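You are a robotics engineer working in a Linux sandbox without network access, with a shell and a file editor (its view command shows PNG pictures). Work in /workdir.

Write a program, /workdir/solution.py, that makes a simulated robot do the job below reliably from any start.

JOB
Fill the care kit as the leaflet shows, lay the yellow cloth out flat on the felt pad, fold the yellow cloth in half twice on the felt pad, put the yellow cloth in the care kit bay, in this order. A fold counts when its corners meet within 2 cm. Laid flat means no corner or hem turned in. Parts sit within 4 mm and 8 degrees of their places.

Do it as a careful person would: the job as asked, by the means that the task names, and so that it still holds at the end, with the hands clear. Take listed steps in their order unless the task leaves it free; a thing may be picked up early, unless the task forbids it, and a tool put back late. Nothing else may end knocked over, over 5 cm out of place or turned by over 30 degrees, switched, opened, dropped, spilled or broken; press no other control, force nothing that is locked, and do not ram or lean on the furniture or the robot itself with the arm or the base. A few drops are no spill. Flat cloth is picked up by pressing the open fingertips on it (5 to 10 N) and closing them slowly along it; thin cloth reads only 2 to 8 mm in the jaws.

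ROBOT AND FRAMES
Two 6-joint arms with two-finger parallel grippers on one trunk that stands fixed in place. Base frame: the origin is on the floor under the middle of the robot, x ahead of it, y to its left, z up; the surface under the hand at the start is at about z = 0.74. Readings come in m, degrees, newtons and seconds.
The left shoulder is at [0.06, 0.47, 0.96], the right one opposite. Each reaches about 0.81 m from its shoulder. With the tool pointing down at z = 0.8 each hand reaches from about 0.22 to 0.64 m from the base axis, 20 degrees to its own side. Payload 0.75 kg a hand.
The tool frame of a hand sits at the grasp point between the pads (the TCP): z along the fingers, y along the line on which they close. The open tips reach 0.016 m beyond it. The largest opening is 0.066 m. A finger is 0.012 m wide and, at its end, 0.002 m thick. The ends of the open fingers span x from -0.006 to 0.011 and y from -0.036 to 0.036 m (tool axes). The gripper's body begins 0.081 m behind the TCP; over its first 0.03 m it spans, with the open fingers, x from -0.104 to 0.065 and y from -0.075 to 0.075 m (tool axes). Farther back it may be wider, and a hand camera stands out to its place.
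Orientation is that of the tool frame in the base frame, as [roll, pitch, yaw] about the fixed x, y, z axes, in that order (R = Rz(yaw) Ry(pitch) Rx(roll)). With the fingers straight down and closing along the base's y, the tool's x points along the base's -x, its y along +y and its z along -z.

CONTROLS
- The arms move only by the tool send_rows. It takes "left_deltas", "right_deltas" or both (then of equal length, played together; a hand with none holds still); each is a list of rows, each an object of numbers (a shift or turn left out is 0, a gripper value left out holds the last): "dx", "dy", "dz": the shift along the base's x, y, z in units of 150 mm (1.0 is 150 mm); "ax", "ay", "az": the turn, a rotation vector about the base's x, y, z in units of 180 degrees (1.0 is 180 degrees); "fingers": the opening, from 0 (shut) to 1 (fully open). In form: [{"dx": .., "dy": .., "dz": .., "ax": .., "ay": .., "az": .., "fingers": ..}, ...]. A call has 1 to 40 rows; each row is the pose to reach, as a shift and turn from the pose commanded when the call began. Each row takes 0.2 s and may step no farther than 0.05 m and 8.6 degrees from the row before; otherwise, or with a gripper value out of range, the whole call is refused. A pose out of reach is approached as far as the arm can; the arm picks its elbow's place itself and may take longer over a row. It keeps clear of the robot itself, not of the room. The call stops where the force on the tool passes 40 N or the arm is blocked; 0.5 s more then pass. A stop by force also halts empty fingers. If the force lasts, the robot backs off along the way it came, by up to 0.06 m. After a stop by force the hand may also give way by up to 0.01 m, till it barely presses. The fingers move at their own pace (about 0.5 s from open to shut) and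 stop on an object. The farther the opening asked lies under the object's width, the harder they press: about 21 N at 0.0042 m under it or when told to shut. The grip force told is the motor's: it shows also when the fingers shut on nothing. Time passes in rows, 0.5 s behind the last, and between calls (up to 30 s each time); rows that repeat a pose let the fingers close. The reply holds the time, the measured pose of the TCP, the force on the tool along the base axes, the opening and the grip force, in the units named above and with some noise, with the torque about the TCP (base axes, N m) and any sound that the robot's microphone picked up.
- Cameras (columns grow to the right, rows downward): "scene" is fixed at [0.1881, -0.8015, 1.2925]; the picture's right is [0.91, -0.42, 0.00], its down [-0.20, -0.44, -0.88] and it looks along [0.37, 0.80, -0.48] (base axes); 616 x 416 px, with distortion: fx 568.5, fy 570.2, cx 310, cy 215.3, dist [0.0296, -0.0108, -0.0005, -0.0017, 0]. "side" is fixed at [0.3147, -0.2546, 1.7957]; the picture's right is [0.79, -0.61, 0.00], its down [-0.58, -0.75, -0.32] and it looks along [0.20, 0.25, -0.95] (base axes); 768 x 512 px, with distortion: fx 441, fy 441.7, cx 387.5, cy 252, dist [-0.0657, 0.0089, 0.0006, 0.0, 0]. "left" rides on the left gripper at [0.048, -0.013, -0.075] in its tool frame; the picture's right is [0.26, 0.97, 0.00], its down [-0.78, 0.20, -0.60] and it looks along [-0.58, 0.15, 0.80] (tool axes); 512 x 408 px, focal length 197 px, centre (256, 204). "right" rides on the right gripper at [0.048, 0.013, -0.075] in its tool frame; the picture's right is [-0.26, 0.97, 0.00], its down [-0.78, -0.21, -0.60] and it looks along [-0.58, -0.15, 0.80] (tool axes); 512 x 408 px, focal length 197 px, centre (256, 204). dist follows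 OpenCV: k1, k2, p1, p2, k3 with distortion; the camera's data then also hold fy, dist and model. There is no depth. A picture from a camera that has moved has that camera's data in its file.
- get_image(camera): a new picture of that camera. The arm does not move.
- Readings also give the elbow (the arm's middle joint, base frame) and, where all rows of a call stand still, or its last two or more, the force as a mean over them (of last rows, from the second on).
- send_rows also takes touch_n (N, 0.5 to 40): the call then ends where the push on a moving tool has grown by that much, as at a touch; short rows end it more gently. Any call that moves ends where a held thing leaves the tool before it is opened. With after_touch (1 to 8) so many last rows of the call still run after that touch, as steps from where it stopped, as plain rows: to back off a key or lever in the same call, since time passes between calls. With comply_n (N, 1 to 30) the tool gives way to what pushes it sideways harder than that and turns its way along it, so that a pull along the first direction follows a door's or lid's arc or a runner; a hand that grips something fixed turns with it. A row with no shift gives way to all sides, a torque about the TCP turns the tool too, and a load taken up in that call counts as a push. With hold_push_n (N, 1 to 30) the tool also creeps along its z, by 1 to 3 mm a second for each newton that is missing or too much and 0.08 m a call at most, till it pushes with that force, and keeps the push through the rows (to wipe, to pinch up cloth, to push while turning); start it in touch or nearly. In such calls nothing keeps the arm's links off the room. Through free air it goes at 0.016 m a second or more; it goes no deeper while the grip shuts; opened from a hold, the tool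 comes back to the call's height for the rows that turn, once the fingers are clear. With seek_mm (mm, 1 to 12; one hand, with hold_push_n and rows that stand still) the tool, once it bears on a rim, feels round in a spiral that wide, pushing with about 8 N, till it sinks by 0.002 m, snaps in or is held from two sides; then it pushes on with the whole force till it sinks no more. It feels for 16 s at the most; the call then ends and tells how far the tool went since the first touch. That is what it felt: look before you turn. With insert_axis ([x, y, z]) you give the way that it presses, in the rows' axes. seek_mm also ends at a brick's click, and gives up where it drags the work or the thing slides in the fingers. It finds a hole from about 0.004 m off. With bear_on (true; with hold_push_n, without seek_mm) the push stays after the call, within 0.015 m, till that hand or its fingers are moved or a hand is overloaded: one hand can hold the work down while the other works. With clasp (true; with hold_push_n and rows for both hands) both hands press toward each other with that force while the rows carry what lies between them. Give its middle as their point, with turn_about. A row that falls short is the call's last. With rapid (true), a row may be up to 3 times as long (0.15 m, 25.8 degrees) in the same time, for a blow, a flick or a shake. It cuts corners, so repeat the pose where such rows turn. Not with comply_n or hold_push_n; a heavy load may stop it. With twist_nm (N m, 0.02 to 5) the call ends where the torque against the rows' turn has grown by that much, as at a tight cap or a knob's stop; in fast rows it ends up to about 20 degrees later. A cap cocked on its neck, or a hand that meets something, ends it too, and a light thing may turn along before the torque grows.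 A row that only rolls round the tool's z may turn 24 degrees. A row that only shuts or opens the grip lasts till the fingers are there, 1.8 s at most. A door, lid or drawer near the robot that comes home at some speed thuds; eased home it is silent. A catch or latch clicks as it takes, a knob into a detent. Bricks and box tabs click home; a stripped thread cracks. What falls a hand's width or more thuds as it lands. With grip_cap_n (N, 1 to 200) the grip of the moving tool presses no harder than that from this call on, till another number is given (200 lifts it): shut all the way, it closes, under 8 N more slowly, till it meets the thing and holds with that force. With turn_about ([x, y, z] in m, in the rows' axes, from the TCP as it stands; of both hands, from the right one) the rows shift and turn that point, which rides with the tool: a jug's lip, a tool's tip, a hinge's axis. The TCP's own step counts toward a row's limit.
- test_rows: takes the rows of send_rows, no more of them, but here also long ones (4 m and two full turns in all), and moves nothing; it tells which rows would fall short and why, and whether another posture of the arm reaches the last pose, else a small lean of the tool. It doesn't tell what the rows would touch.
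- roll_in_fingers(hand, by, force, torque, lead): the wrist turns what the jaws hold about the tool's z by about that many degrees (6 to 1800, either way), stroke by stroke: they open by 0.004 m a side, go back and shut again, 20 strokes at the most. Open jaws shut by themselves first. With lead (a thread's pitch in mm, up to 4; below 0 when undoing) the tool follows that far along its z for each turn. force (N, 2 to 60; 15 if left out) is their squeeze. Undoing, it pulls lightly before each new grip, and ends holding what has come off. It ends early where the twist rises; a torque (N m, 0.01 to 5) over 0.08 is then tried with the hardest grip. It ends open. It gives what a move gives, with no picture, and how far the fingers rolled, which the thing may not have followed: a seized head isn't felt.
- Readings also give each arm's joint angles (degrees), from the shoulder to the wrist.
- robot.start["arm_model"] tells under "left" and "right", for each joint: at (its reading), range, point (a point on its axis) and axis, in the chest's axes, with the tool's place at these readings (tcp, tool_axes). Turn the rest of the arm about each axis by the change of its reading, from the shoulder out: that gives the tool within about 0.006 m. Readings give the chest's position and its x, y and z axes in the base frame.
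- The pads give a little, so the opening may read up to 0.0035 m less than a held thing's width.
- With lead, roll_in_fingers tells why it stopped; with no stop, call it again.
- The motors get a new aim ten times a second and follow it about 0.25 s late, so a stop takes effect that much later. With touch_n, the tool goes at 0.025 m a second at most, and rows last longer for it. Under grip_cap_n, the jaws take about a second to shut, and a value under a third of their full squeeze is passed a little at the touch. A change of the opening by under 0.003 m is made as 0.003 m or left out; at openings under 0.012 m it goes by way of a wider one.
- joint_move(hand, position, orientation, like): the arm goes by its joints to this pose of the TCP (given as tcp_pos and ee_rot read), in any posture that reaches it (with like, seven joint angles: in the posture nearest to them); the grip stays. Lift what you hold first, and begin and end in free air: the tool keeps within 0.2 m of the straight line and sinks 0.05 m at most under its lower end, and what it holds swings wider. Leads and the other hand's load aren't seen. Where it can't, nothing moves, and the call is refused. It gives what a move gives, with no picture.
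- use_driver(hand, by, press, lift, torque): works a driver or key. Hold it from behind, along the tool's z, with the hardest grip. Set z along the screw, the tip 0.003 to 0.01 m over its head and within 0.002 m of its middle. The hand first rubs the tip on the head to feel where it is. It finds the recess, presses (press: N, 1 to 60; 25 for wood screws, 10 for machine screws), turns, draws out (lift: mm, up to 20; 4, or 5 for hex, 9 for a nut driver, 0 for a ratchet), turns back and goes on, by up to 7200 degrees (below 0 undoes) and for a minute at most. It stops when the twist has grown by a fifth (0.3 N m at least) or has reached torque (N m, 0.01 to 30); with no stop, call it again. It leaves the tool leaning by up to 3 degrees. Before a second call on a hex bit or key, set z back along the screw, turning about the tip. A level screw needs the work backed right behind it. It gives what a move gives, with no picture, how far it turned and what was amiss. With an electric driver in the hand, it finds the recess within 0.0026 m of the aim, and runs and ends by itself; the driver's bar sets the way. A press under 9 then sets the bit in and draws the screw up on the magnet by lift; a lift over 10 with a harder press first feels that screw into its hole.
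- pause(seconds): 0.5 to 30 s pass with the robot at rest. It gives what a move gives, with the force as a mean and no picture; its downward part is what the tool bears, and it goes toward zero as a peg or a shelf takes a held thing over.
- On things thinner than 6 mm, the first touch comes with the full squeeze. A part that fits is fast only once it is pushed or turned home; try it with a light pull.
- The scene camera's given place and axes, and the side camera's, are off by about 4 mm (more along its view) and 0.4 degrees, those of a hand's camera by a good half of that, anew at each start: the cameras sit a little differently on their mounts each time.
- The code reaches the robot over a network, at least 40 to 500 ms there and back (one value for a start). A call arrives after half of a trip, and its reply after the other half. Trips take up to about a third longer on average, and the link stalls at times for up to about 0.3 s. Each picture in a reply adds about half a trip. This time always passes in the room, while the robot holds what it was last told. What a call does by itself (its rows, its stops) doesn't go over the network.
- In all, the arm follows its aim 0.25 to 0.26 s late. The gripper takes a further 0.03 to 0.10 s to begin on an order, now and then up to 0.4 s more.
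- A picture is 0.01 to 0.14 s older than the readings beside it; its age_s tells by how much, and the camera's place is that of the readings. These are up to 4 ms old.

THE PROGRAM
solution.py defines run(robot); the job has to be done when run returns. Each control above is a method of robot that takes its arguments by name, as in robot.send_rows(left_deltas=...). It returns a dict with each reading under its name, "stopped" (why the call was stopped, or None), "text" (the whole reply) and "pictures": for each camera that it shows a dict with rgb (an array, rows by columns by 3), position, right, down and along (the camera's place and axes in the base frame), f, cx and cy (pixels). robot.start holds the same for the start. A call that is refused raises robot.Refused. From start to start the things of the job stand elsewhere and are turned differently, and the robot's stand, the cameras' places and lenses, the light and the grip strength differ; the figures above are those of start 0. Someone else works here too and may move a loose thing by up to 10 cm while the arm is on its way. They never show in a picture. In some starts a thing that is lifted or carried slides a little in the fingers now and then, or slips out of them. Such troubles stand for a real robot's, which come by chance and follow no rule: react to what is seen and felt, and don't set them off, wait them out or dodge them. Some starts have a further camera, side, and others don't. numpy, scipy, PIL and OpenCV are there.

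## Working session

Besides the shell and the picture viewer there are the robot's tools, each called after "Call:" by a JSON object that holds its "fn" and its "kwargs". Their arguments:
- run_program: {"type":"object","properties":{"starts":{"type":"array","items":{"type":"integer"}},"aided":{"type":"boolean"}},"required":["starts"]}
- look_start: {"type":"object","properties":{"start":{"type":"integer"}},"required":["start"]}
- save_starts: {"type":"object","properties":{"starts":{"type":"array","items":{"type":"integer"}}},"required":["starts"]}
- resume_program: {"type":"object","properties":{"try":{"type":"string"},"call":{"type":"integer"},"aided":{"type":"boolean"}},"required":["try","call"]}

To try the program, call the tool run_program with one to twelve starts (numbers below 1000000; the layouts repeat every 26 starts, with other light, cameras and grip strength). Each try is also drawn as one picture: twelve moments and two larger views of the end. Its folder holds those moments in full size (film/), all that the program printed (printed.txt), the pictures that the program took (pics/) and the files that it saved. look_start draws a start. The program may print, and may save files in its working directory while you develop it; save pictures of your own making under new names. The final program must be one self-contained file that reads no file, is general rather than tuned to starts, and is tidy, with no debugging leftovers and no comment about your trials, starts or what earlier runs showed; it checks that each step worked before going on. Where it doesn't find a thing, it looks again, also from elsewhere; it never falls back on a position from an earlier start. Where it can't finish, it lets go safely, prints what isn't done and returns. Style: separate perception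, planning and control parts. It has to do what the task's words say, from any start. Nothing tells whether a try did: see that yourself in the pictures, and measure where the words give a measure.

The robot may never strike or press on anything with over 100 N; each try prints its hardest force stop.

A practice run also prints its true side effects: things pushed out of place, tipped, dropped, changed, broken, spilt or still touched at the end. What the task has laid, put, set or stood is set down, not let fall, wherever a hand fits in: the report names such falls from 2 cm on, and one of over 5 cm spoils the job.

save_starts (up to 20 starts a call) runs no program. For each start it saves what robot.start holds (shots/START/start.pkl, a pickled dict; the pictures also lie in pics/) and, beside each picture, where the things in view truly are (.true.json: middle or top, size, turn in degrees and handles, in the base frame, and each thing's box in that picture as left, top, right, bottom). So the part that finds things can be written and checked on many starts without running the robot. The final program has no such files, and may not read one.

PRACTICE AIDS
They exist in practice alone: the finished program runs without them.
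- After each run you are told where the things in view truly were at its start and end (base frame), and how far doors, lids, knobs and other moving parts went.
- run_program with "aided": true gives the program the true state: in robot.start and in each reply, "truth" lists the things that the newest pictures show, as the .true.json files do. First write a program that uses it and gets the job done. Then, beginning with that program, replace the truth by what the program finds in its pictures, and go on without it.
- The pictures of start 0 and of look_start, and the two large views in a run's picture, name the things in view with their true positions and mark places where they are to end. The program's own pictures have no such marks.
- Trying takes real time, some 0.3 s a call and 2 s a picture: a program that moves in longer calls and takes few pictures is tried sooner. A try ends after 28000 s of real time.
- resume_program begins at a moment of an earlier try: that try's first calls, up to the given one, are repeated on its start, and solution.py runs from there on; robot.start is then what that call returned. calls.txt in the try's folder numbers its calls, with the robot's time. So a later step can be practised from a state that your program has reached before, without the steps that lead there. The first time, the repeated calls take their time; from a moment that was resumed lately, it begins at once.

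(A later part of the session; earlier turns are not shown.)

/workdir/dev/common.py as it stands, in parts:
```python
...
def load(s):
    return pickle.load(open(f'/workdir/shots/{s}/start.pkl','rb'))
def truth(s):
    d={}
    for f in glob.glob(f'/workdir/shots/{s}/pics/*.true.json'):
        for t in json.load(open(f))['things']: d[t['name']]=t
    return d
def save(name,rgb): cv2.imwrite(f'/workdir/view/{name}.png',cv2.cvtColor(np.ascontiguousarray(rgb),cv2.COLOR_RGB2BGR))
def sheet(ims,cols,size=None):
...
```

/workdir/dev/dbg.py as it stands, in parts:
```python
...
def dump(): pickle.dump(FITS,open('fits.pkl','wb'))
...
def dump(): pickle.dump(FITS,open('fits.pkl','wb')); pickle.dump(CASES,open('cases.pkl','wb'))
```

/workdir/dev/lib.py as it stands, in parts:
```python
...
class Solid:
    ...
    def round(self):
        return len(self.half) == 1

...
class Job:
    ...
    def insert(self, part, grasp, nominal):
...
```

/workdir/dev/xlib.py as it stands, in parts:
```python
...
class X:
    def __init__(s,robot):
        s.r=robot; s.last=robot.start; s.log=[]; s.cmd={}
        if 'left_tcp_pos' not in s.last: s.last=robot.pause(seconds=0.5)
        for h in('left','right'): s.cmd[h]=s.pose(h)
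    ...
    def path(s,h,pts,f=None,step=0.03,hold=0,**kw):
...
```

```bash
cd /workdir; cat dev/src/g_cloth.py dev/cy.py dev/ck.py dev/rec.py dev/build.py dev/m_c0.py dev/m_c1.py dev/sl.py
```

```text
# ======================================================================================
# Planning: postures for hands that work on the cloth
# ======================================================================================

CLOTH_SIDE = 0.28
FELT = TABLE + 0.003
INSET = 0.015       # how far inside a corner it is pinched
# The gripper as balls: x, y, z and radius.
BALLS = np.array([[0, -48, -90, 36], [0, 0, -90, 36], [0, 48, -90, 36], [46, 0, -89, 34], [-55, 0, -115, 34],
                  [-95, 0, -115, 34], [0, 0, -135, 45], [0, 0, -185, 45], [0, 0, -50, 28]]) / 1000


def tip_options(kin, tip, R, costs, things, near=None):
    """The best postures that bring the fingertips to a point in one of many rotations, and their costs."""
    postures, span = kin.postures(R, tip - R @ TIPS)
    postures = postures[:, 0]
    costs = costs + (np.maximum(0, span - 0.58) / 0.012) ** 2 + (postures[:, 3] / (60 * DEG)) ** 2
    costs += (np.maximum(0, 25 * DEG - postures[:, 4]) / (10 * DEG)) ** 2
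    if near is not None:
        costs += (((postures - near)[:, 3:] / (50 * DEG)) ** 2).sum(1)
    usable = np.flatnonzero(kin.within_limits(postures) & (span < 0.598) & (postures[:, 4] > 6 * DEG))
    best = usable[np.argsort(costs[usable])[:300]]
    _, joints, R, tcp = kin.chain(postures[best])
    body = room(BODY_POINTS @ R.swapaxes(-1, -2) + tcp[:, None], things).min(1)
    forearm = room(np.linspace(joints[:, 2], joints[:, 3], 8, axis=1), things).min(1) - FOREARM_RADIUS
    space = np.minimum(body, forearm)
    costs = costs[best] + (np.maximum(0, 0.02 - space) / 0.006) ** 2
    return postures[best][space > 0.005], costs[space > 0.005]


def nip(tip, inward, dip=0.0):
    """The pose of a pinched spot of the cloth. Its x points into the cloth, and dips by an angle."""
    return Pose(rot_z(inward) @ rot_y(dip), np.array(tip, float))


def pinch_options(kin, spot, things, slant=0, backs=(0, 180)):
    """Postures to pinch a spot in: the jaws close level and about across its x, slanting toward that."""
    skew, lean, back = np.array(list(itertools.product(range(-45, 46, 5), range(-40, 56, 2), backs))).T
    R = tool_rotation(spot.yaw + (skew + back) * DEG, lean * DEG)
    costs = (skew / 14) ** 2 + ((lean * np.cos(back * DEG) - slant) / 25) ** 2 + back / 120
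    return tip_options(kin, spot.p, R, costs, things)


def scoop_options(kin, spot, things, tilt):
    """Postures to scoop up an edge in: the jaws close along the spot's x, the inner finger raised by a tilt."""
    side, lean = np.array(list(itertools.product((-90, 90), range(-40, 56, 2)))).T
    R = rot_exp(-tilt * spot.R[:, 1]) @ tool_rotation(spot.yaw + side * DEG, lean * DEG)
    return tip_options(kin, spot.p, R, (lean / 25) ** 2, things)


def carry_options(kin, spot, grip, things, near):
    """Postures to hold a spot in. The lower it is, the closer the hand keeps to the rotation that it asks for."""
    tip, wish = spot.p, spot.R @ grip
    turn, out, aside = np.array(list(itertools.product(range(-60, 61, 12), range(-36, 100, 4), range(-40, 41, 10)))).T * DEG
    outward = unit((tip - kin.shoulder) * [1, 1, 0])
    R = rot_exp(out[:, None] * np.cross(outward, UP) + aside[:, None] * outward) @ rot_z(turn) @ wish
    slack = np.interp(tip[2] - FELT, [0.02, 0.12], [12 * DEG, 30 * DEG])
    return tip_options(kin, tip, R, (turn ** 2 + out ** 2 + aside ** 2) / slack ** 2, things, near)


def side_by_side(options):
    """From each arm's postures and costs, the cheapest choice that keeps the grippers apart: (cost, postures)."""
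    if not all(len(costs) for _, costs in options.values()):
        return np.inf, None
    if len(options) == 1:
        (arm, (postures, costs)), = options.items()
        return costs.min(), {arm: postures[np.argmin(costs)]}
    balls = []
    for arm, (postures, _) in options.items():
        _, _, R, tcp = arm.kin.chain(postures)
        balls.append(BALLS[:, :3] @ R.swapaxes(-1, -2) + tcp[:, None])
    apart = np.min([cdist(balls[0][:, i], balls[1][:, j]) - BALLS[i, 3] - BALLS[j, 3]
                    for i, j in itertools.product(range(len(BALLS)), repeat=2)], axis=0)
    costs = np.add.outer(*[costs for _, costs in options.values()]) + (np.maximum(0, 0.03 - apart) / 0.008) ** 2
    costs[apart < 0.008] = np.inf
    choice = np.unravel_index(np.argmin(costs), costs.shape)
    return costs[choice], {arm: postures[i] for (arm, (postures, _)), i in zip(options.items(), choice)}


def tip_of(pose):
    return pose.apply(TIPS)


def tip_line(ways, pace):
    """For arms that move in step from one posture to another: the postures that keep the tips on straight lines."""
    ends = {arm: [arm.kin.forward(posture) @ Pose(np.eye(3), TIPS) for posture in way] for arm, way in ways.items()}
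    steps = {arm: start.step_to(end) for arm, (start, end) in ends.items()}
    count = int(max(max(np.linalg.norm(step[3:]) / pace, np.linalg.norm(step[:3]) / (6 * DEG)) for step in steps.values())) + 1
    lines = {}
    for arm, step in steps.items():
        poses = [ends[arm][0].nudged(step * share) for share in np.arange(1, count + 1) / count]
        lines[arm] = [arm.kin.postures(pose.R, pose.apply(-TIPS))[0][0] for pose in poses]
    return lines


# ======================================================================================
# Control: hands that pinch the cloth and carry it
# ======================================================================================


class Pinches:
    """The hands that hold the cloth, each with its rotation relative to the cloth at its pinch."""

    def __init__(self, job):
        self.job, self.grips = job, {}

    def close(self, arms):
        """Shuts the fingers slowly, going on where the cloth's slipping ends the call."""
        aims = {arm: arm.aim for arm in arms}
        for _ in range(4):
            gap = max(arm.gap for arm in arms)
            gaps = [*np.linspace(gap, 0, max(1, int(gap / 0.005)) + 1)[1:], 0]
            try:
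                return perform({arm: [aim] * len(gaps) for arm, aim in aims.items()}, gaps)
            except Interrupted:
                pass

    def plan(self, spots, **k):
        things = self.job.scene.others("pad")
        return side_by_side({arm: pinch_options(arm.kin, spot, things, **k) for arm, spot in spots.items()})

    def pinch(self, spots, gap=0.044, push=4, **k):
        cost, postures = self.plan(spots, **k)
        if not np.isfinite(cost):
            raise Mishap("the cloth is out of reach")
        tools = {arm: arm.kin.forward(posture) for arm, posture in postures.items()}
        for arm, tool in tools.items():
            arm.grip(gap)
            self.job.travel(arm, arm.kin.inverse(tool.raised(0.06), postures[arm], reach=0.604), alone=False)
        for arm, tool in tools.items():
            arm.glide(tool.raised(0.015), tool.raised(0.003), pace=0.02)
            arm.settle(tool.raised(0.003), TIPS, 0.0015, 1)
            arm.glide(tool, pace=0.01, push=-UP * push)
            z0 = tip_of(arm.pose)[2]
            self.close([arm])
            self.grips[arm] = spots[arm].R.T @ tool.R
            print('pinch', arm.hand, round(cost, 1), (postures[arm] / DEG).round(), ((tip_of(arm.pose) - spots[arm].p) * 1000).round(1), 'z0', round((z0 - FELT) * 1000, 1), 'gap', arm.gap)

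    def scoop(self, arm, spot, tilt, gap=0.04, push=4):
        """The inner finger holds the cloth down at the spot, and the outer one sweeps the edge up against it."""
        wide = spot.shifted((UP * np.sin(tilt) - spot.R[:, 0]) * gap / 2)
        farther = max(spot, wide, key=lambda end: np.linalg.norm(end.p - arm.kin.shoulder))
        cost, postures = side_by_side({arm: scoop_options(arm.kin, farther, self.job.scene.others("pad"), tilt)})
        if not np.isfinite(cost):
            raise Mishap("the cloth is out of reach")
        shut, tool = (arm.kin.forward(postures[arm]).shifted(end.p - farther.p) for end in (spot, wide))
        arm.grip(gap)
        self.job.travel(arm, arm.kin.inverse(tool.raised(0.06), postures[arm], reach=0.604))
        arm.glide(tool.raised(0.02), tool.raised(0.005), pace=0.02)
        arm.settle(tool.raised(0.005), TIPS, 0.001, 1)
        arm.glide(tool, pace=0.01, push=-UP * push)
        z0 = tip_of(arm.pose)[2] - tip_of(tool)[2]
        for _ in range(4):
            gaps = [*np.linspace(arm.gap, 0, max(1, int(arm.gap / 0.005)) + 1)[1:], 0]
            way = [arm.kin.inverse(Pose(shut.R, shut.p + (tool.p - shut.p) * g / gap), postures[arm], reach=0.604) for g in gaps]
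            try:
                perform({arm: [arm._lead(q, np.sign(way[-1] - arm.posture), -UP * push) for q in way]}, gaps)
                break
            except Interrupted:
                pass
        self.grips[arm] = spot.R.T @ shut.R
        print('scoop', arm.hand, round(cost, 1), (postures[arm] / DEG).round(), ((tip_of(arm.pose) - spot.p) * 1000).round(1), 'z0', round(z0 * 1000, 1), 'gap', arm.gap)

    def course(self, stops, postures):
        """The cost of passing through stops, each a tip and an inward heading by arm, and the postures there."""
        things, total, course = self.job.scene.others("pad"), 0, [postures]
        for stop in stops:
            cost, postures = side_by_side({arm: carry_options(arm.kin, spot, self.grips[arm], things, postures[arm])
                                           for arm, spot in stop.items()})
            if not np.isfinite(cost):
                raise Mishap(f"the cloth can't be carried there {stop}")
            total += cost
            course.append(postures)
        return total, course

    def carry(self, stops, pace=0.025):
        cost, course = self.course(stops, {arm: arm.posture for arm in stops[0]})
        lines = [tip_line({arm: (a[arm], b[arm]) for arm in a}, pace) for a, b in zip(course, course[1:])]
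        perform({arm: arm.script([posture for line in lines for posture in line[arm]]) for arm in stops[0]})

    def now(self, rise=0.0):
        """The stop at which the hands are, or one above it."""
        return {arm: Pose(arm.pose.R @ grip.T, tip_of(arm.pose) + UP * rise) for arm, grip in self.grips.items()}

    def release(self, gap=0.035):
        perform({arm: [arm._lead(arm.posture, 0)] * 2 for arm in self.grips}, [None, gap])
        self.carry([self.now(0.012), self.now(0.07)])
        self.grips = {}
"""cloth experiment helpers, second set (development only)"""
import sys; sys.path.insert(0,'/workdir/dev')
from lib import *
from rec import *
import traceback,ck
def ang(v): return np.arctan2(v[1],v[0])
class C:
    def __init__(s,robot,run,n):
        s.r=Rec(robot); s.J=ck.load(s.r,run,n); s.P=getattr(s.J,'P',None) or Pinches(s.J); s.J.P=s.P; s.L,s.R=s.J.arms
    def truth(s,tag=''):
        t=s.r.truth.get('yellow cloth')
        if t: print(tag,(s.corners()*1000).round().astype(int).tolist(),'top',t['top_z'],'open',t['lies_open'])
    def snap(s,tag='',cams=('side',)):
        s.r.tag=tag
        for c in cams: s.J.link.picture(c)
        s.truth(tag)
    def corners(s): return np.array(s.r.truth['yellow cloth']['own_corners'])+[-.004,.003,0]
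    def top(s,tag,at=(.53,.22),d=.30,turn=0):
        s.r.tag=tag; v=s.J.look_at(s.L,[*at,.745],d,turn,5); s.truth(tag); return v
    def pair(s,p,yaw,D,side=1,u=0,z=0):
        """right tip at p, left along e; the cloth extends along side*n"""
        n=heading_vector(yaw*DEG); e=np.cross(UP,n); n=n*side; p=np.r_[p[:2],FELT+z]+n*u
        return {s.R:nip(p,ang(n+e)),s.L:nip(p+e*D,ang(n-e))}
def main(body,run,n):
    def run_(robot):
        c=C(robot,run,n)
        try: body(c)
        except Exception: print(traceback.format_exc()[-400:])
        ck.save(c.J,c.r); c.r.done()
    return run_
"""checkpoints of a Job for resume_program (development only)"""
import pickle,glob,lib
def _ids():
    d={'shape:'+n:s for n,s in lib.SHAPES.items()}; d.update({'part:'+p.name:p for p in lib.PARTS}); return d
def save(job,rec,tag=''):
    back={id(v):k for k,v in _ids().items()}; back[id(rec)]='robot'
    rec.pause(seconds=0.5)
    class P(pickle.Pickler):
        def persistent_id(s,o): return back.get(id(o))
    keep=job.link.readings; job.link.readings=None
    P(open(f'ck_{rec.n}.pkl','wb')).dump((job,rec.n,rec.truth)); job.link.readings=keep
    print('checkpoint',tag,'call',rec.n)
def load(rec,run,n):
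    ids=_ids(); ids['robot']=rec
    class U(pickle.Unpickler):
        def persistent_load(s,k): return ids[k]
    job,rec.n,truth=U(open(f'/workdir/runs/{run}/ck_{n}.pkl','rb')).load(); rec.truth=truth|rec.truth
    job.link.readings=rec.start; return job
"""recording wrapper round the robot (development only)"""
import pickle,time,numpy as np
MODEL=pickle.load(open('/workdir/shots/0/start.pkl','rb'))['arm_model']
class Rec:
    def __init__(s,robot):
        s._r=robot; s.Refused=robot.Refused; s.start=robot.start; s.log=[]; s.n=0; s.truth={}; s.last={k:v for k,v in robot.start.items() if k!='pictures'}; s.t0=time.time(); s.tag=''
        s._t(robot.start)
    def _t(s,r):
        for t in r.get('truth') or []: s.truth[t['name']]=t
    def __getattr__(s,name):
        f=getattr(s._r,name)
        def g(**kw):
            s.n+=1; r=f(**kw); s._t(r)
            if name=='get_image':
                c=kw['camera']; s.log.append(dict(cam=c,pic=r['pictures'][c],read=s.last,truth=dict(s.truth),tag=s.tag,n=s.n))
            else: s.last={k:v for k,v in r.items() if k not in('pictures','truth')}
            return r
        return g
    def done(s,**extra):
        pickle.dump(dict(start=s.start,log=s.log,**extra),open('log.pkl','wb')); print('real',round(time.time()-s.t0),'sim',s.last['clock'],'calls',s.n,'pics',len(s.log))
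"""usage: build.py [dev main file]  -> dev/lib.py (always) and solution.py"""
import glob,sys
src=''.join(open(f).read() for f in sorted(glob.glob('/workdir/dev/src/[a-z]_*.py')))
open('/workdir/dev/lib.py','w').write(src)
if len(sys.argv)>1:
    open('/workdir/solution.py','w').write(src if sys.argv[1]=='final' else open('/workdir/dev/'+sys.argv[1]).read())
import sys; sys.path.insert(0,'/workdir/dev')
from lib import *
from rec import *
import traceback,ck
def run(robot):
    r=Rec(robot); J=Job(r)
    try:
        J.survey(); J.park(J.right); ck.save(J,r,'surveyed')
        print(J.scene.things['pad'].pose.p,J.scene.things['pad'].pose.yaw/DEG, J.left.offsets/DEG)
    except Exception: traceback.print_exc(file=sys.stdout)
    r.done()
import sys; sys.path.insert(0,'/workdir/dev')
from cy import *
def body(c):
    P=c.P; L,R=c.L,c.R; c.J.parked.add(R); R.glide(R.pose.shifted([0,-.12,0]),pace=.04); c.snap(); T=c.J.scene.things['tray'].pose; T=upright(*T.p,wrap(T.yaw,np.pi)); B=T@upright(-.054,0,.006)
    a=np.array([.49,.198-.025,FELT]); P.scoop(L,nip(a,-90*DEG),3*DEG,gap=.05); c.snap('scooped',('left',))
    P.carry([{L:nip(a+[0,y,z],-90*DEG)} for y,z in((0,.03),(-.02,.09),(-.03,.16))]); c.snap('hang',('scene',))
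    W=lambda v,z:{L:nip(B.apply([0,v,z]),B.yaw-90*DEG)}
    P.carry([W(-.07,.16),W(-.07,.115)]); c.snap('over',('scene',))
    P.carry([W(-.035,.10),W(.01,.07),W(.045,.03),W(.05,.018)]); c.snap('down',('scene',))
    P.release(.03); c.top('bay',B.p[:2]+[.03,-.03],.24)
run=main(body,'065_start0',267)
"""sheet of the pictures of a run: sl.py run cams cols size [from] [to]"""
import sys; from common import *; save("a",np.zeros((20,20,3),np.uint8))
d=sorted(glob.glob('/workdir/runs/*/log.pkl'))[-1] if sys.argv[1]=='last' else glob.glob(f'/workdir/runs/{sys.argv[1]}*/log.pkl')[0]
L=pickle.load(open(d,'rb'))['log']
cams=sys.argv[2].split(','); cols=int(sys.argv[3]); sz=int(sys.argv[4]) if len(sys.argv)>4 else 400
def crop(c,p,e):
    if c in('left','right'):
        if os.environ.get('FULL'): return p['rgb']
        r=p['rgb'].astype(int); m=((r[...,0]>r[...,2]+70)&(r[...,1]>r[...,2]+55)&(r[...,1]>.75*r[...,0])).astype(np.uint8); m=cv2.morphologyEx(m,cv2.MORPH_OPEN,np.ones((5,5)))
        n,l,st,_=cv2.connectedComponentsWithStats(m)
        if n<2: return p['rgb']
        x,y,w,h=st[1+np.argmax(st[1:,4]),:4]; W=int(max(w,h/.8)+24)
        return cv2.getRectSubPix(p['rgb'],(W,int(W*.8)),(float(x+w/2),float(y+h/2)))
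    pad=e['truth'].get('felt pad',{}).get('top',[.555,.215])
    R=np.array([p['right'],p['down'],p['along']]); q=R@(np.array([pad[0]-.02,pad[1]-float(os.environ.get('DY',0)),.76 if c=='side' else .85])-p['position']); u=q[:2]/q[2]*p['f']+[p['cx'],p['cy']]; w=.36*p['f']/q[2]
    return cv2.getRectSubPix(p['rgb'],(int(2*w),int(1.6*w)),tuple(map(float,u)))
ims=[]
for i,e in enumerate(L):
    if e['cam'] in cams:
        im=cv2.resize(crop(e['cam'],e['pic'],e),(sz,int(sz*.8)),interpolation=cv2.INTER_CUBIC); cv2.putText(im,f"{i} {e['tag']}",(4,14),0,.45,(255,0,0),1); ims.append(im)
a=int(sys.argv[5]) if len(sys.argv)>5 else 0; b=int(sys.argv[6]) if len(sys.argv)>6 else None
save('a',sheet(ims[a:b],cols)); print(d,len(ims))
```

View /workdir/start0/pics/000_side.png

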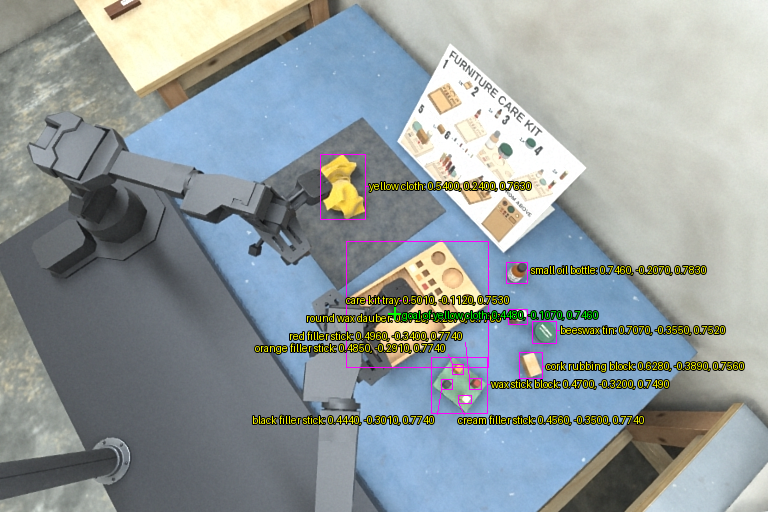

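```bash
cd /workdir; cat dev/common.py; cat dev/cx.py | head -120; for d in runs/0[2-7]*; do echo -n "$(basename $d) "; done; python - <<'E'
import json
t=json.load(open('/workdir/shots/0/pics/000_side.true.json')) if __import__('os').path.exists('/workdir/shots/0/pics/000_side.true.json') else None
import glob
print(glob.glob('/workdir/shots/0/*'),glob.glob('/workdir/shots/0/pics/*'))
E
```

```text
import pickle, json, numpy as np, cv2, glob, os
def load(s):
    return pickle.load(open(f'/workdir/shots/{s}/start.pkl','rb'))
def truth(s):
    d={}
    for f in glob.glob(f'/workdir/shots/{s}/pics/*.true.json'):
        for t in json.load(open(f))['things']: d[t['name']]=t
    return d
def save(name,rgb): cv2.imwrite(f'/workdir/view/{name}.png',cv2.cvtColor(np.ascontiguousarray(rgb),cv2.COLOR_RGB2BGR))
def sheet(ims,cols,size=None):
    if size: ims=[cv2.resize(i,size,interpolation=cv2.INTER_AREA) for i in ims]
    h=max(i.shape[0] for i in ims); w=max(i.shape[1] for i in ims)
    rows=(len(ims)+cols-1)//cols
    out=np.zeros((rows*h,cols*w,3),np.uint8)
    for k,i in enumerate(ims):
        if i.ndim==2: i=np.dstack([i]*3)
        out[(k//cols)*h:(k//cols)*h+i.shape[0],(k%cols)*w:(k%cols)*w+i.shape[1]]=i
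    return out
"""cloth experiment helpers (development only)"""
import sys; sys.path.insert(0,'/workdir/dev')
from lib import *
from rec import *
import traceback,ck
PT=TABLE+0.003
class C:
    def __init__(s,robot,run,n):
        s.r=Rec(robot); s.J=ck.load(s.r,run,n); s.a=s.J.left; s.ims=[]
    def truth(s,tag=''):
        t=s.r.truth.get('yellow cloth')
        if t: print(tag,(np.array(t['own_corners'])*1000).round().astype(int).tolist(),'top',t['top_z'],'open',t['lies_open'])
        return t
    def snap(s,tag='',cams=('side',)):
        s.r.tag=tag
        for c in cams: s.J.link.picture(c)
        return s.truth(tag)
    def rot(s,p,psi=None,least=0,reach=.585):
        d=np.array(p[:2])-s.a.kin.shoulder[:2]
        psi=np.arctan2(d[1],d[0]) if psi is None else psi*DEG
        for th in range(least,95,2):
            R=tool_rotation(psi,th*DEG)
            if s.a.kin.postures(R,np.array(p)-R@TIPS)[1]<reach: return R
        print('no reach',p); return R
    def pose(s,p,psi=None,least=0):
        R=s.rot(p,psi,least); return Pose(R,np.array(p,float)-R@TIPS)
    def tip(s): return s.a.pose.apply(TIPS)
    def away(s):
        s.a.glide(s.a.pose.raised(.06),pace=.03); s.J.parked.discard(s.a); s.J.park(s.a)
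    def pinch(s,xy,psi=None,least=0,gap=.04,depth=.012,z=PT,rows=8):
        a=s.a; P=s.pose([*xy,z],psi,least)
        a.grip(gap); s.J.travel(a,a.kin.inverse(P.raised(.07),Kinematics.EASY,reach=.604))
        a.glide(P.raised(.015),P.raised(.002),pace=.02)
        a.glide(P,pace=.01,push=-UP*depth*500)
        z0=s.tip()[2]
        s.shut(rows)
        print('pinch',np.round(xy,3),'tip',s.tip().round(4),'z0',round(z0,4),'gap',a.gap)
    def carry(s,pts,psi=None,least=0,pace=.02):
        s.a.glide(*[s.pose(p,psi,least) for p in pts],pace=pace)
    def corners(s): return np.array(s.r.truth['yellow cloth']['own_corners'])+[-.004,.003,0]
    def shut(s,rows=8):
        a=s.a; aim=a.aim
        for k in range(4):
            n=max(1,int(a.gap/.005))
            try: a._send([aim]*(n+1),list(np.linspace(a.gap,0,n+1)[1:])+[0]); return
            except Interrupted as e: print('  int',a.gap,round(s.tip()[2]-PT,4))
    def nip(s,xy,h=.004,psi=None,gap=.055,least=0):
        a=s.a; P=s.pose([*xy,PT+h],psi,least)
        a.grip(gap); s.J.travel(a,a.kin.inverse(P.raised(.07),Kinematics.EASY,reach=.604))
        a.glide(P.raised(.012),P,pace=.02); a.settle(P,TIPS,.0006,2); s.shut(); print('nip',np.round(xy,3),'z',round(s.tip()[2]-PT,4),'gap',a.gap)
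    def slide(s,pts,push=3,gap=0.,psi=None,pace=.012):
        a=s.a; P=[s.pose([*p[:2],PT],psi) for p in pts]
        a.grip(gap); s.J.travel(a,a.kin.inverse(P[0].raised(.06),Kinematics.EASY,reach=.604))
        a.glide(P[0].raised(.015),P[0].raised(.002),pace=.02)
        a.glide(*P,pace=pace,push=-UP*push); e=s.tip(); a.glide(a.pose.raised(.01),a.pose.raised(.05)); print('slid to',e.round(3),np.round(pts[-1][:2],3))
    def sweep(s,pts,h=.004,gap=0.,psi=None,pace=.012):
        a=s.a; P=[s.pose([*p[:2],PT+h],psi) for p in pts]
        a.grip(gap); s.J.travel(a,a.kin.inverse(P[0].raised(.06),Kinematics.EASY,reach=.604))
        a.glide(P[0].raised(.015),P[0],pace=.02); z=s.tip()[2]
        a.glide(*P[1:],pace=pace); print('swept z',round(z-PT,4),round(s.tip()[2]-PT,4)); a.glide(a.pose.raised(.01),a.pose.raised(.05))
    def park(s): s.J.parked.discard(s.a); s.J.park(s.a)
    def head(s,p,d,period=np.pi):
        az=np.arctan2(*(np.array(p[:2])-s.a.kin.shoulder[:2])[::-1]); return np.degrees(az+wrap(np.arctan2(d[1],d[0])-az,period))
    def scoop(s,hem,inward,bite=.02,gap=.04,push=4,roll=1.3,layers=1):
        a=s.a; psi=s.head(hem,np.cross(inward,UP)); inner=np.r_[hem[:2],PT]+inward*bite
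        def P(g):
            p=inner-inward*g/2; R=rot_exp(np.cross(inward,UP)*roll*DEG)@s.rot(inner,psi); return Pose(R,p-R@TIPS)
        a.grip(gap); s.J.travel(a,a.kin.inverse(P(gap).raised(.06),Kinematics.EASY,reach=.604))
        a.glide(P(gap).raised(.02),P(gap).raised(.004),pace=.02); a.settle(P(gap).raised(.004),TIPS,.001,1)
        a.glide(P(gap),pace=.01,push=-UP*push); z0=s.tip()[2]
        for k in range(4):
            gs=np.linspace(a.gap,0,max(1,int(a.gap/.005))+1)[1:]; q=a.posture
            qs=[a.kin.inverse(P(g),q,reach=.604) for g in gs]
            try: a._send([a._lead(t,np.sign(qs[-1]-q),-UP*push) for t in qs+qs[-1:]],list(gs)+[0]); break
            except Interrupted: print(' int',a.gap)
        print('scoop z0',round(z0-PT,4),'gap',a.gap,((s.tip()-inner)*1000).round(1)); return psi
    def bis(s,i):
        K=s.corners(); return K[i]*[1,1,0]+UP*PT, unit((unit(K[i-1]-K[i])+unit(K[(i+1)%4]-K[i]))*[1,1,0])
    def take(s,i,n=None,h=None,inset=.014):
        for k in range(3):
            s.J.link.picture('side'); k0,n0=s.bis(i); m=n0 if n is None else unit(n); p=k0+m*(inset+.004*k); psi=s.head(p,m)
            if h is None: s.pinch(p[:2],psi,gap=.044,depth=.008)
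            else: s.nip(p[:2],h,psi,gap=.044)
            if s.a.gap>0.0008: return p,psi
            s.a.grip(.044); s.a.glide(s.a.pose.raised(.03))
        raise Mishap('no hold')
    def arc(s,p,q,height,psi,psi2=None,end=.012):
        psi2=psi if psi2 is None else psi2; q=np.r_[q[:2],PT+end]; P=[]
        for t in np.linspace(0,1,9)[1:]:
            u=(1-np.cos(np.pi*t))/2*.5+t*.5
            P.append(s.pose(p+(q-p)*u+UP*height*np.sin(np.pi*t),psi+(psi2-psi)*u))
        s.a.glide(*P,pace=.02)
    def release(s,gap=.03): s.a.grip(gap)
def main(body,run,n):
    def run_(robot):
        c=C(robot,run,n)
        try: body(c)
        except Exception: print(traceback.format_exc()[-330:])
        ck.save(c.J,c.r); c.r.done()
    return run_
def _gfold(s,p,q,psi,k=1.0,psi2=None,end=.012,round_=.3):
    psi2=psi if psi2 is None else psi2; p=np.r_[p[:2],PT]; q=np.r_[q[:2],PT+end]; D=np.linalg.norm(q-p); P=[]
    for t in np.linspace(0,1,13)[1:]:
        h=k*D/2*((1-round_)*(1-abs(2*t-1))+round_*np.sin(np.pi*t))
        P.append(s.pose(p+(q-p)*t+UP*h,psi+(psi2-psi)*t))
    s.a.glide(*P,pace=.02)
C.gfold=_gfold
def _top(s,tag,at=(.53,.22),d=.30,turn=0):
    s.r.tag=tag; s.a.glide(s.a.pose.raised(.01),s.a.pose.raised(.06),pace=.03); v=s.J.look_at(s.a,[*at,.745],d,turn,5); s.truth(tag); return v
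C.top=_top
def reaching(kin,tip,turn=0.,lean=0.,out=0.,reach=.592):
    tip=np.array(tip,float); d=tip-kin.shoulder; az=np.arctan2(d[1],d[0]); outs=np.arange(out,125,.5)*DEG
    R=rot_z(az)@rot_y(-outs)@tool_rotation(turn*DEG,lean*DEG); q,span=kin.postures(R,tip-R@TIPS); span=np.maximum(span,.592+(q[:,0,1]-kin.limits[1,1]+4*DEG)*.2)
    i=np.argmax(span<reach) if span.min()<reach else np.argmin(span)
    if span[i]>.603: print('no reach',tip,span[i])
    return Pose(R[i],tip-R[i]@TIPS)
def stance(kin,tip,inward,backs=(0,1),things=()):
    """turn, lean, back for a pinch"""
    tip=np.array(tip,float); d=tip-kin.shoulder; az=np.arctan2(d[1],d[0]); h=np.arctan2(inward[1],inward[0])
    w=np.array(list(itertools.product(range(-60,61,5),range(-40,56,2),backs)),float); turn=wrap(h+w[:,0]*DEG+w[:,2]*np.pi-az)
020_start7 021_start1 021_start15 022_start1 023_start15 023_start17 023_start25 023_start6 024_start0 025_start0 026_start0 027_start0 028_start0 029_start0 030_start0 031_start0 032_start0 033_start0 034_start0 035_start0 036_start0 037_start0 038_start0 039_start0 040_start0 041_start0 042_start0 043_start0 044_start0 045_start0 046_start0 047_start0 048_start0 049_start0 050_start0 051_start0 052_start0 053_start0 054_start0 055_start0 056_start0 057_start0 058_start0 059_start0 060_start0 061_start0 062_start0 063_start0 064_start0 065_start0 066_start0 067_start0 068_start0 069_start0 070_start0 ['/workdir/shots/0/start.pkl', '/workdir/shots/0/pics'] ['/workdir/shots/0/pics/000_scene.png', '/workdir/shots/0/pics/000_left.json', '/workdir/shots/0/pics/000_left.png', '/workdir/shots/0/pics/000_side.true.json', '/workdir/shots/0/pics/000_scene.json', '/workdir/shots/0/pics/000_scene.true.json', '/workdir/shots/0/pics/000_right.true.json', '/workdir/shots/0/pics/000_right.png',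 '/workdir/shots/0/pics/000_left.true.json', '/workdir/shots/0/pics/000_side.json', '/workdir/shots/0/pics/000_right.json', '/workdir/shots/0/pics/000_side.png']
```

```bash
cd /workdir; python - <<'E'
import pickle,glob,numpy as np,sys
sys.path.insert(0,'dev')
from common import *
out=[]
for f in sorted(glob.glob('runs/0[2-7]*/log.pkl')):
    if int(f[5:8])<24: continue
    try: L=pickle.load(open(f,'rb'))['log']
    except Exception as e: print(f,e); continue
    for i,e in enumerate(L):
        if e['cam']=='left' and e['read']['left_finger_gap']>.06 and e['read']['left_tcp_pos'][2]>.87 and 'yellow cloth' in e['truth']:
            e['run']=f[5:8]; out.append(e)
print(len(out))
pickle.dump(out,open('dev/clothviews.pkl','wb'))
def crop(p):
    r=p['rgb'].astype(int); m=((r[...,0]>r[...,2]+70)&(r[...,1]>r[...,2]+55)&(r[...,1]>.75*r[...,0])).astype(np.uint8); m=cv2.morphologyEx(m,cv2.MORPH_OPEN,np.ones((5,5)))
    n,l,st,_=cv2.connectedComponentsWithStats(m)
    if n<2: return p['rgb']
    x,y,w,h=st[1+np.argmax(st[1:,4]),:4]; W=int(max(w,h/.8)+24)
    return cv2.getRectSubPix(p['rgb'],(W,int(W*.8)),(float(x+w/2),float(y+h/2)))
ims=[]
for i,e in enumerate(out):
    im=cv2.resize(crop(e['pic']),(220,176),interpolation=cv2.INTER_CUBIC); cv2.putText(im,f"{i} r{e['run']} {e['tag']}",(2,12),0,.4,(255,0,0),1); ims.append(im)
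save('a',sheet(ims[8:8+56],7))
E
```

```text
60
```

View /workdir/view/a.png

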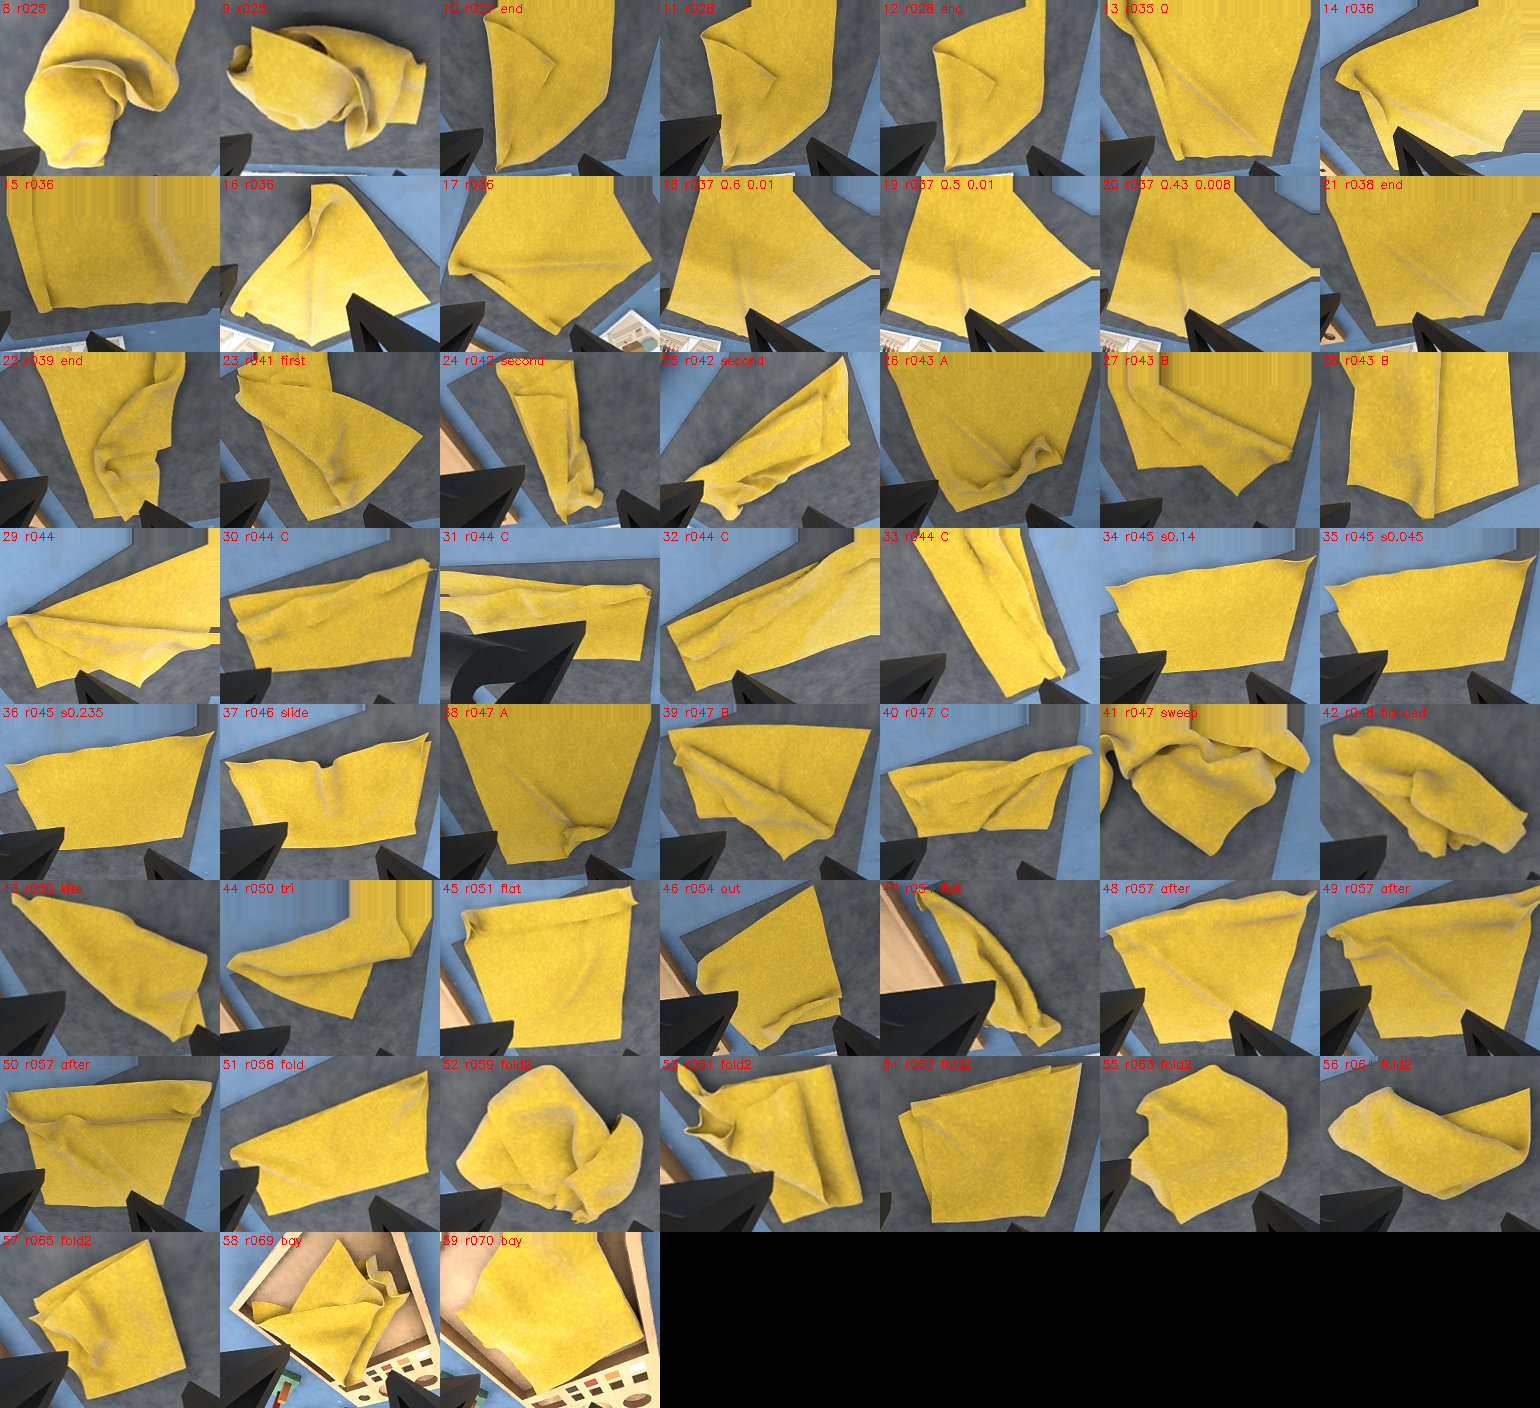

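```bash
cd /workdir; ls runs/058_start0 | head -20; for r in 037 050 051 054 058 065; do echo == $r; cat runs/${r}_start0/solution.py 2>/dev/null | tail -n +3 | cut -c1-260; done
```

```text
calls.txt
ck_233.pkl
ck_244.pkl
film
film.png
log.pkl
pics
printed.txt
solution.py
== 037
def body(c):
    for x,h in ((.60,.010),(.50,.010),(.43,.008)):
        c.sweep([[x,.21],[x-.01,.09]],h,gap=.05,psi=-90); c.park(); c.snap(f'{x} {h}')
        c.J.look_at(c.a,[.5,.15,.75],.22,40,20)
run=main(body,'035_start0',185)
== 050
def body(c):
    solo(False); c.snap(); K=c.corners(); H=np.array([.395,.10,PT]); u=unit([1,1,0])
    n=unit([-.6,-.8,0]); p=K[3]+n*.014
    c.grab('left',p,n); T=H+u*.44
    c.one('left',[c.up('left',.05),c.air('left',T+UP*.42,u,40)],.04); c.r.pause(seconds=1); c.snap('hang',('scene',))
    c.one('left',[c.air('left',T+UP*.385,u,40),c.air('left',H+u*.07+UP*.03,u),c.at('left',H+UP*.008,u)],.03); c.release(.04); c.top('kite',(.5,.22),.33); ck.save(c.J,c.r)
    K=c.corners(); ax=unit((K[1]-K[3])*[1,1,0]); p=K[3]+ax*.012
    P=K[1]-ax*.06+np.cross(UP,ax)*.035
    c.grab('right',p,ax); c.grab('left',P,-ax,gap=.05)
    l,r=c.tips(); D=np.linalg.norm(l-r)
    def W(x,z,y=.06): return (c.air('left',[x,y+D,PT+z],[.5,-1]),c.air('right',[x,y,PT+z],[.5,1]))
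    c.both([(c.up('left',.04),c.up('right',.04)),W(.5,.28)],.03); c.r.pause(seconds=1); c.snap('hang2',('scene','side'))
    c.both([W(.62,.28),W(.62,.22),W(.42,.03),W(.37,.012)],.03); print(c.J.left.gap,c.J.right.gap)
    c.open2(); c.rightaway(); c.top('tri',(.48,.22),.33)
run=main(body,'024_start0',46)
== 051
def body(c):
    solo(False); c.snap(); K=c.corners()
    n0=unit([-1,-.45,0]); n3=unit([.25,1,0])
    c.grab('right',K[3]+n3*.012,n3); c.grab('left',K[0]+n0*.012,n0)
    D=.26
    def W(x,z,y=.05,f=c.air): return (f('left',[x,y+D,PT+z],[1,-1]),f('right',[x,y,PT+z],[1,1]))
    c.both([(c.up('left',.04),c.up('right',.04)),W(.5,.33)],.03); c.r.pause(seconds=1); c.snap('hang',('scene','side'))
    c.both([W(.68,.31,.02)],.03); c.r.pause(seconds=1); c.snap('far',('scene',))
    c.both([W(.675,.275,.025),W(.44,.035,.065),W(.40,.01,.07,c.at)],.03); print(c.J.left.gap,c.J.right.gap)
    c.open2(); c.rightaway(); c.top('flat',(.5,.2),.36)
run=main(body,'050_start0',86)
== 054
def body(c):
    solo(False); W=c.W; c.J.left.st=np.array(W(.39,.31,.06,D=.255)[0][3:]); c.J.right.st=np.array(W(.39,.31,.06,D=.255)[1][3:])
    c.both([W(.39,.26,.06,D=.255),W(.55,.10,.06,D=.255),W(.58,.05,.04,D=.255)],.03); c.open2(); c.rightaway(); c.top('out',(.48,.2),.33)
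    K,r,l=c.near(); c.grab2(K,r,l)
    c.both([(c.up('left',.04),c.up('right',.04)),W(.69,.31,.045)],.03); c.r.pause(seconds=1); c.snap('far')
    c.both([W(.69,.27,.045),W(.45,.03,.065),W(.41,.006,.07,c.at)],.03); print(c.J.left.gap,c.J.right.gap)
    c.open2(); c.rightaway(); c.top('flat',(.5,.2),.36); ck.save(c.J,c.r)
    K,r,l=c.near(); c.grab2(K,r,l)
    c.both([(c.up('left',.04),c.up('right',.04)),W(.39,.30,.07)],.03); c.r.pause(seconds=1); c.snap('hang')
    c.both([W(.39,.27,.07),W(.55,.11,.07),W(.53,.125,.07),W(.44,.04,.07)],.025); c.snap('over',('left','right')); K=c.corners(); o=[i for i in range(4) if i not in(r,l)]; br,bl=sorted(o,key=lambda i:K[i,1]); K[:,2]=PT
    c.both([(c.at('left',K[bl]+[.009,-.009,.008],[1,-1]),c.at('right',K[br]+[.009,.009,.008],[1,1]))],.015)
    c.open2(); c.rightaway(); c.top('fold',(.45,.2),.28)
run=main(body,'053_start0',104)
== 058
def body(c):
    solo(False); W=lambda *a,**k: c.W(*a,D=.256,**k)
    K,r,l=c.near(); c.grab2(K,r,l,.016); print(np.linalg.norm(np.subtract(*c.tips())))
    c.both([(c.up('left',.04),c.up('right',.04)),W(.40,.30,.08)],.03); c.r.pause(seconds=1); c.snap('hang'); ck.save(c.J,c.r)
    c.both([W(.40,.27,.08),W(.56,.11,.08),W(.54,.125,.08),W(.45,.04,.08)],.025); c.snap('over',('left','right')); K=c.corners(); o=[i for i in range(4) if i not in(r,l)]; br,bl=sorted(o,key=lambda i:K[i,1]); K[:,2]=PT
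    c.both([(c.at('left',K[bl]+[.011,-.011,.008],[1,-1]),c.at('right',K[br]+[.011,.011,.008],[1,1]))],.015)
    c.open2(); c.rightaway(); c.top('fold',(.45,.2),.28)
run=main(body,'037_start0',216)
== 065
import cy
def body(c):
    J=c.J; L=J.left; J.right.glide(J.right.pose.shifted([-.08,-.15,.05]),pace=.04); J.parked.add(J.right); c.snap(); K=c.corners(); K[:,2]=PT
    a=(K[1]+K[2])/2+[.064,0,0]; b=(K[0]+K[3])/2+[.064,0,0]; n=unit(b-a)
    c.scoop(a,n,bite=.02,gap=.04); c.snap('pinched',('left',))
    P=Pinches(J); P.grips={L:L.pose.R}; a=a+n*.02; b=b-n*.018
    W=lambda t,z,r=0:{L:Pose(rot_exp([r*DEG,0,0]),a+(b-a)*t+[0,0,z])}
    P.carry([W(0.01,.025),W(.12,.07),W(.3,.11),W(.5,.125)]); c.snap('top',('scene',))
    P.carry([W(.7,.11,10),W(.88,.07,20)]); c.snap('3/4',('scene',))
    P.carry([W(1,.035,25),W(1,.012,20)]); c.snap('down',('scene','left'))
    P.release(.03); c.top('fold2',(.48,.15),.2)
run=main(body,'058_start0',244)
```

```bash
cd /workdir; python - <<'E'
import sys; sys.path.insert(0,'dev')
from common import *
t=truth(0); print({k:v for k,v in t['yellow cloth'].items() if k!='box'}); print(t['felt pad']); print(t['care kit tray'])
for s in range(26):
    t=truth(s); g=lambda n:t.get(n,{})
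    tr=g('care kit tray'); p=g('felt pad'); c=g('yellow cloth')
    print(s,'pad',p.get('top'),p.get('turn'),'tray',np.round(tr.get('middle',tr.get('top')),3)[:2],tr.get('turn'),'cloth',np.round(c.get('middle',[0,0]),3)[:2])
print(load(0)['arm_model']['left']['range'])
E
```

```text
{'name': 'yellow cloth', 'centre': [0.54, 0.24, 0.763], 'corners': [[0.48, 0.21, 0.769], [0.56, 0.159, 0.744], [0.612, 0.332, 0.748], [0.536, 0.326, 0.748]], 'top_z': 0.796, 'own_corners': [[0.505, 0.229, 0.744], [0.56, 0.159, 0.744], [0.48, 0.21, 0.769], [0.612, 0.332, 0.748]], 'lies_open': 0.2}
{'name': 'felt pad', 'top': [0.555, 0.215, 0.743], 'size': [0.37, 0.35], 'yaw': -90.0}
{'name': 'care kit tray', 'centre': [0.501, -0.112, 0.753], 'size': [0.192, 0.3, 0.026], 'yaw': -95.0, 'tilt': 0, 'foot_top_z': [0.74, 0.766], 'box': [0, 4, 177, 169]}Traceback (most recent call last):
  File "<stdin>", line 7, in <module>
    return _wrapfunc(a, 'round', decimals=decimals, out=out)
    return _wrapit(obj, method, *args, **kwds)
    result = getattr(arr, method)(*args, **kwds)
TypeError: unsupported operand type(s) for *: 'NoneType' and 'float'
```

```bash
cd /workdir; python - <<'E'
import sys; sys.path.insert(0,'dev')
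from common import *
for s in range(26):
    t=truth(s); g=lambda n:t.get(n,{})
    tr=g('care kit tray'); p=g('felt pad'); c=g('yellow cloth')
    print(s,'pad',p.get('top'),p.get('yaw'),'tray',tr.get('centre')[:2],tr.get('yaw'),'cloth',c.get('centre',[0,0])[:2],[k[:2] for k in c.get('own_corners',[]) ][1::2])
print(load(0)['arm_model']['left']['range'])
E
python dev/sl.py 054 left,scene,side 4 380
```

```text
0 pad [0.555, 0.215, 0.743] -90.0 tray [0.501, -0.112] -95.0 cloth [0.54, 0.24] [[0.56, 0.159], [0.612, 0.332]]
1 pad [0.555, 0.165, 0.743] -90.0 tray [0.507, -0.142] -90.0 cloth [0.539, 0.19] [[0.56, 0.109], [0.612, 0.282]]
2 pad [0.555, 0.265, 0.743] -90.0 tray [0.493, -0.066] -86.0 cloth [0.54, 0.29] [[0.56, 0.209], [0.612, 0.382]]
3 pad [0.555, 0.365, 0.743] -90.0 tray [0.575, 0.036] -89.0 cloth [0.54, 0.39] [[0.56, 0.309], [0.612, 0.482]]
4 pad [0.555, 0.265, 0.743] -90.0 tray [0.479, -0.076] -89.0 cloth [0.54, 0.29] [[0.56, 0.209], [0.612, 0.382]]
5 pad [0.555, 0.215, 0.743] -90.0 tray [0.518, -0.095] -93.0 cloth [0.54, 0.24] [[0.56, 0.159], [0.612, 0.332]]
6 pad [0.555, 0.165, 0.743] -90.0 tray [0.545, -0.154] -90.0 cloth [0.539, 0.19] [[0.56, 0.109], [0.612, 0.282]]
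7 pad [0.555, 0.165, 0.743] -90.0 tray [0.511, -0.157] -86.0 cloth [0.54, 0.19] [[0.56, 0.109], [0.612, 0.282]]
8 pad [0.555, 0.265, 0.743] -90.0 tray [0.501, -0.068] -88.0 cloth [0.54, 0.29] [[0.56, 0.209], [0.612, 0.382]]
9 pad [0.555, 0.365, 0.743] -90.0 tray [0.492, 0.053] -93.0 cloth [0.54, 0.39] [[0.56, 0.309], [0.612, 0.482]]
10 pad [0.555, 0.265, 0.743] -90.0 tray [0.482, -0.046] -92.0 cloth [0.54, 0.29] [[0.56, 0.209], [0.612, 0.382]]
11 pad [0.555, 0.215, 0.743] -90.0 tray [0.507, -0.124] -88.0 cloth [0.54, 0.24] [[0.56, 0.159], [0.612, 0.332]]
12 pad [0.555, 0.215, 0.743] -90.0 tray [0.557, -0.109] -94.0 cloth [0.539, 0.24] [[0.56, 0.159], [0.612, 0.332]]
13 pad [0.605, 0.215, 0.743] -90.0 tray [0.562, -0.122] -91.0 cloth [0.589, 0.24] [[0.61, 0.159], [0.662, 0.332]]
14 pad [0.555, 0.265, 0.743] -90.0 tray [0.489, -0.037] -89.0 cloth [0.539, 0.29] [[0.56, 0.209], [0.612, 0.382]]
15 pad [0.555, 0.165, 0.743] -90.0 tray [0.506, -0.164] -83.0 cloth [0.54, 0.19] [[0.56, 0.109], [0.612, 0.282]]
16 pad [0.555, 0.265, 0.743] -90.0 tray [0.515, -0.061] -85.0 cloth [0.54, 0.29] [[0.56, 0.209], [0.612, 0.382]]
17 pad [0.555, 0.165, 0.743] -90.0 tray [0.528, -0.158] -97.0 cloth [0.54, 0.19] [[0.56, 0.109], [0.612, 0.282]]
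18 pad None None tray [0.472, -0.046] -95.0 cloth [0.539, 0.29] [[0.56, 0.209], [0.612, 0.382]]
19 pad None None tray [0.542, -0.106] -85.0 cloth [0.54, 0.24] [[0.56, 0.159], [0.612, 0.332]]
20 pad [0.555, 0.265, 0.743] -90.0 tray [0.504, -0.059] -89.0 cloth [0.54, 0.29] [[0.56, 0.209], [0.612, 0.382]]
21 pad [0.555, 0.265, 0.743] -90.0 tray [0.549, -0.048] -86.0 cloth [0.54, 0.29] [[0.56, 0.209], [0.612, 0.382]]
22 pad [0.555, 0.215, 0.743] -90.0 tray [0.568, -0.095] -94.0 cloth [0.54, 0.24] [[0.56, 0.159], [0.612, 0.332]]
23 pad [0.555, 0.165, 0.743] -90.0 tray [0.581, -0.175] -88.0 cloth [0.539, 0.19] [[0.56, 0.109], [0.612, 0.282]]
24 pad [0.555, 0.165, 0.743] -90.0 tray [0.545, -0.15] -90.0 cloth [0.54, 0.19] [[0.56, 0.109], [0.612, 0.282]]
25 pad [0.555, 0.165, 0.743] -90.0 tray [0.537, -0.162] -84.0 cloth [0.54, 0.19] [[0.56, 0.109], [0.612, 0.282]]
[[-175.0, 175.0], [-104.0, 70.0], [0.0, 0.0], [2.0, 178.0], [-175.0, 175.0], [-105.0, 126.0], [-175.0, 175.0]]
/workdir/runs/054_start0/log.pkl 5
```

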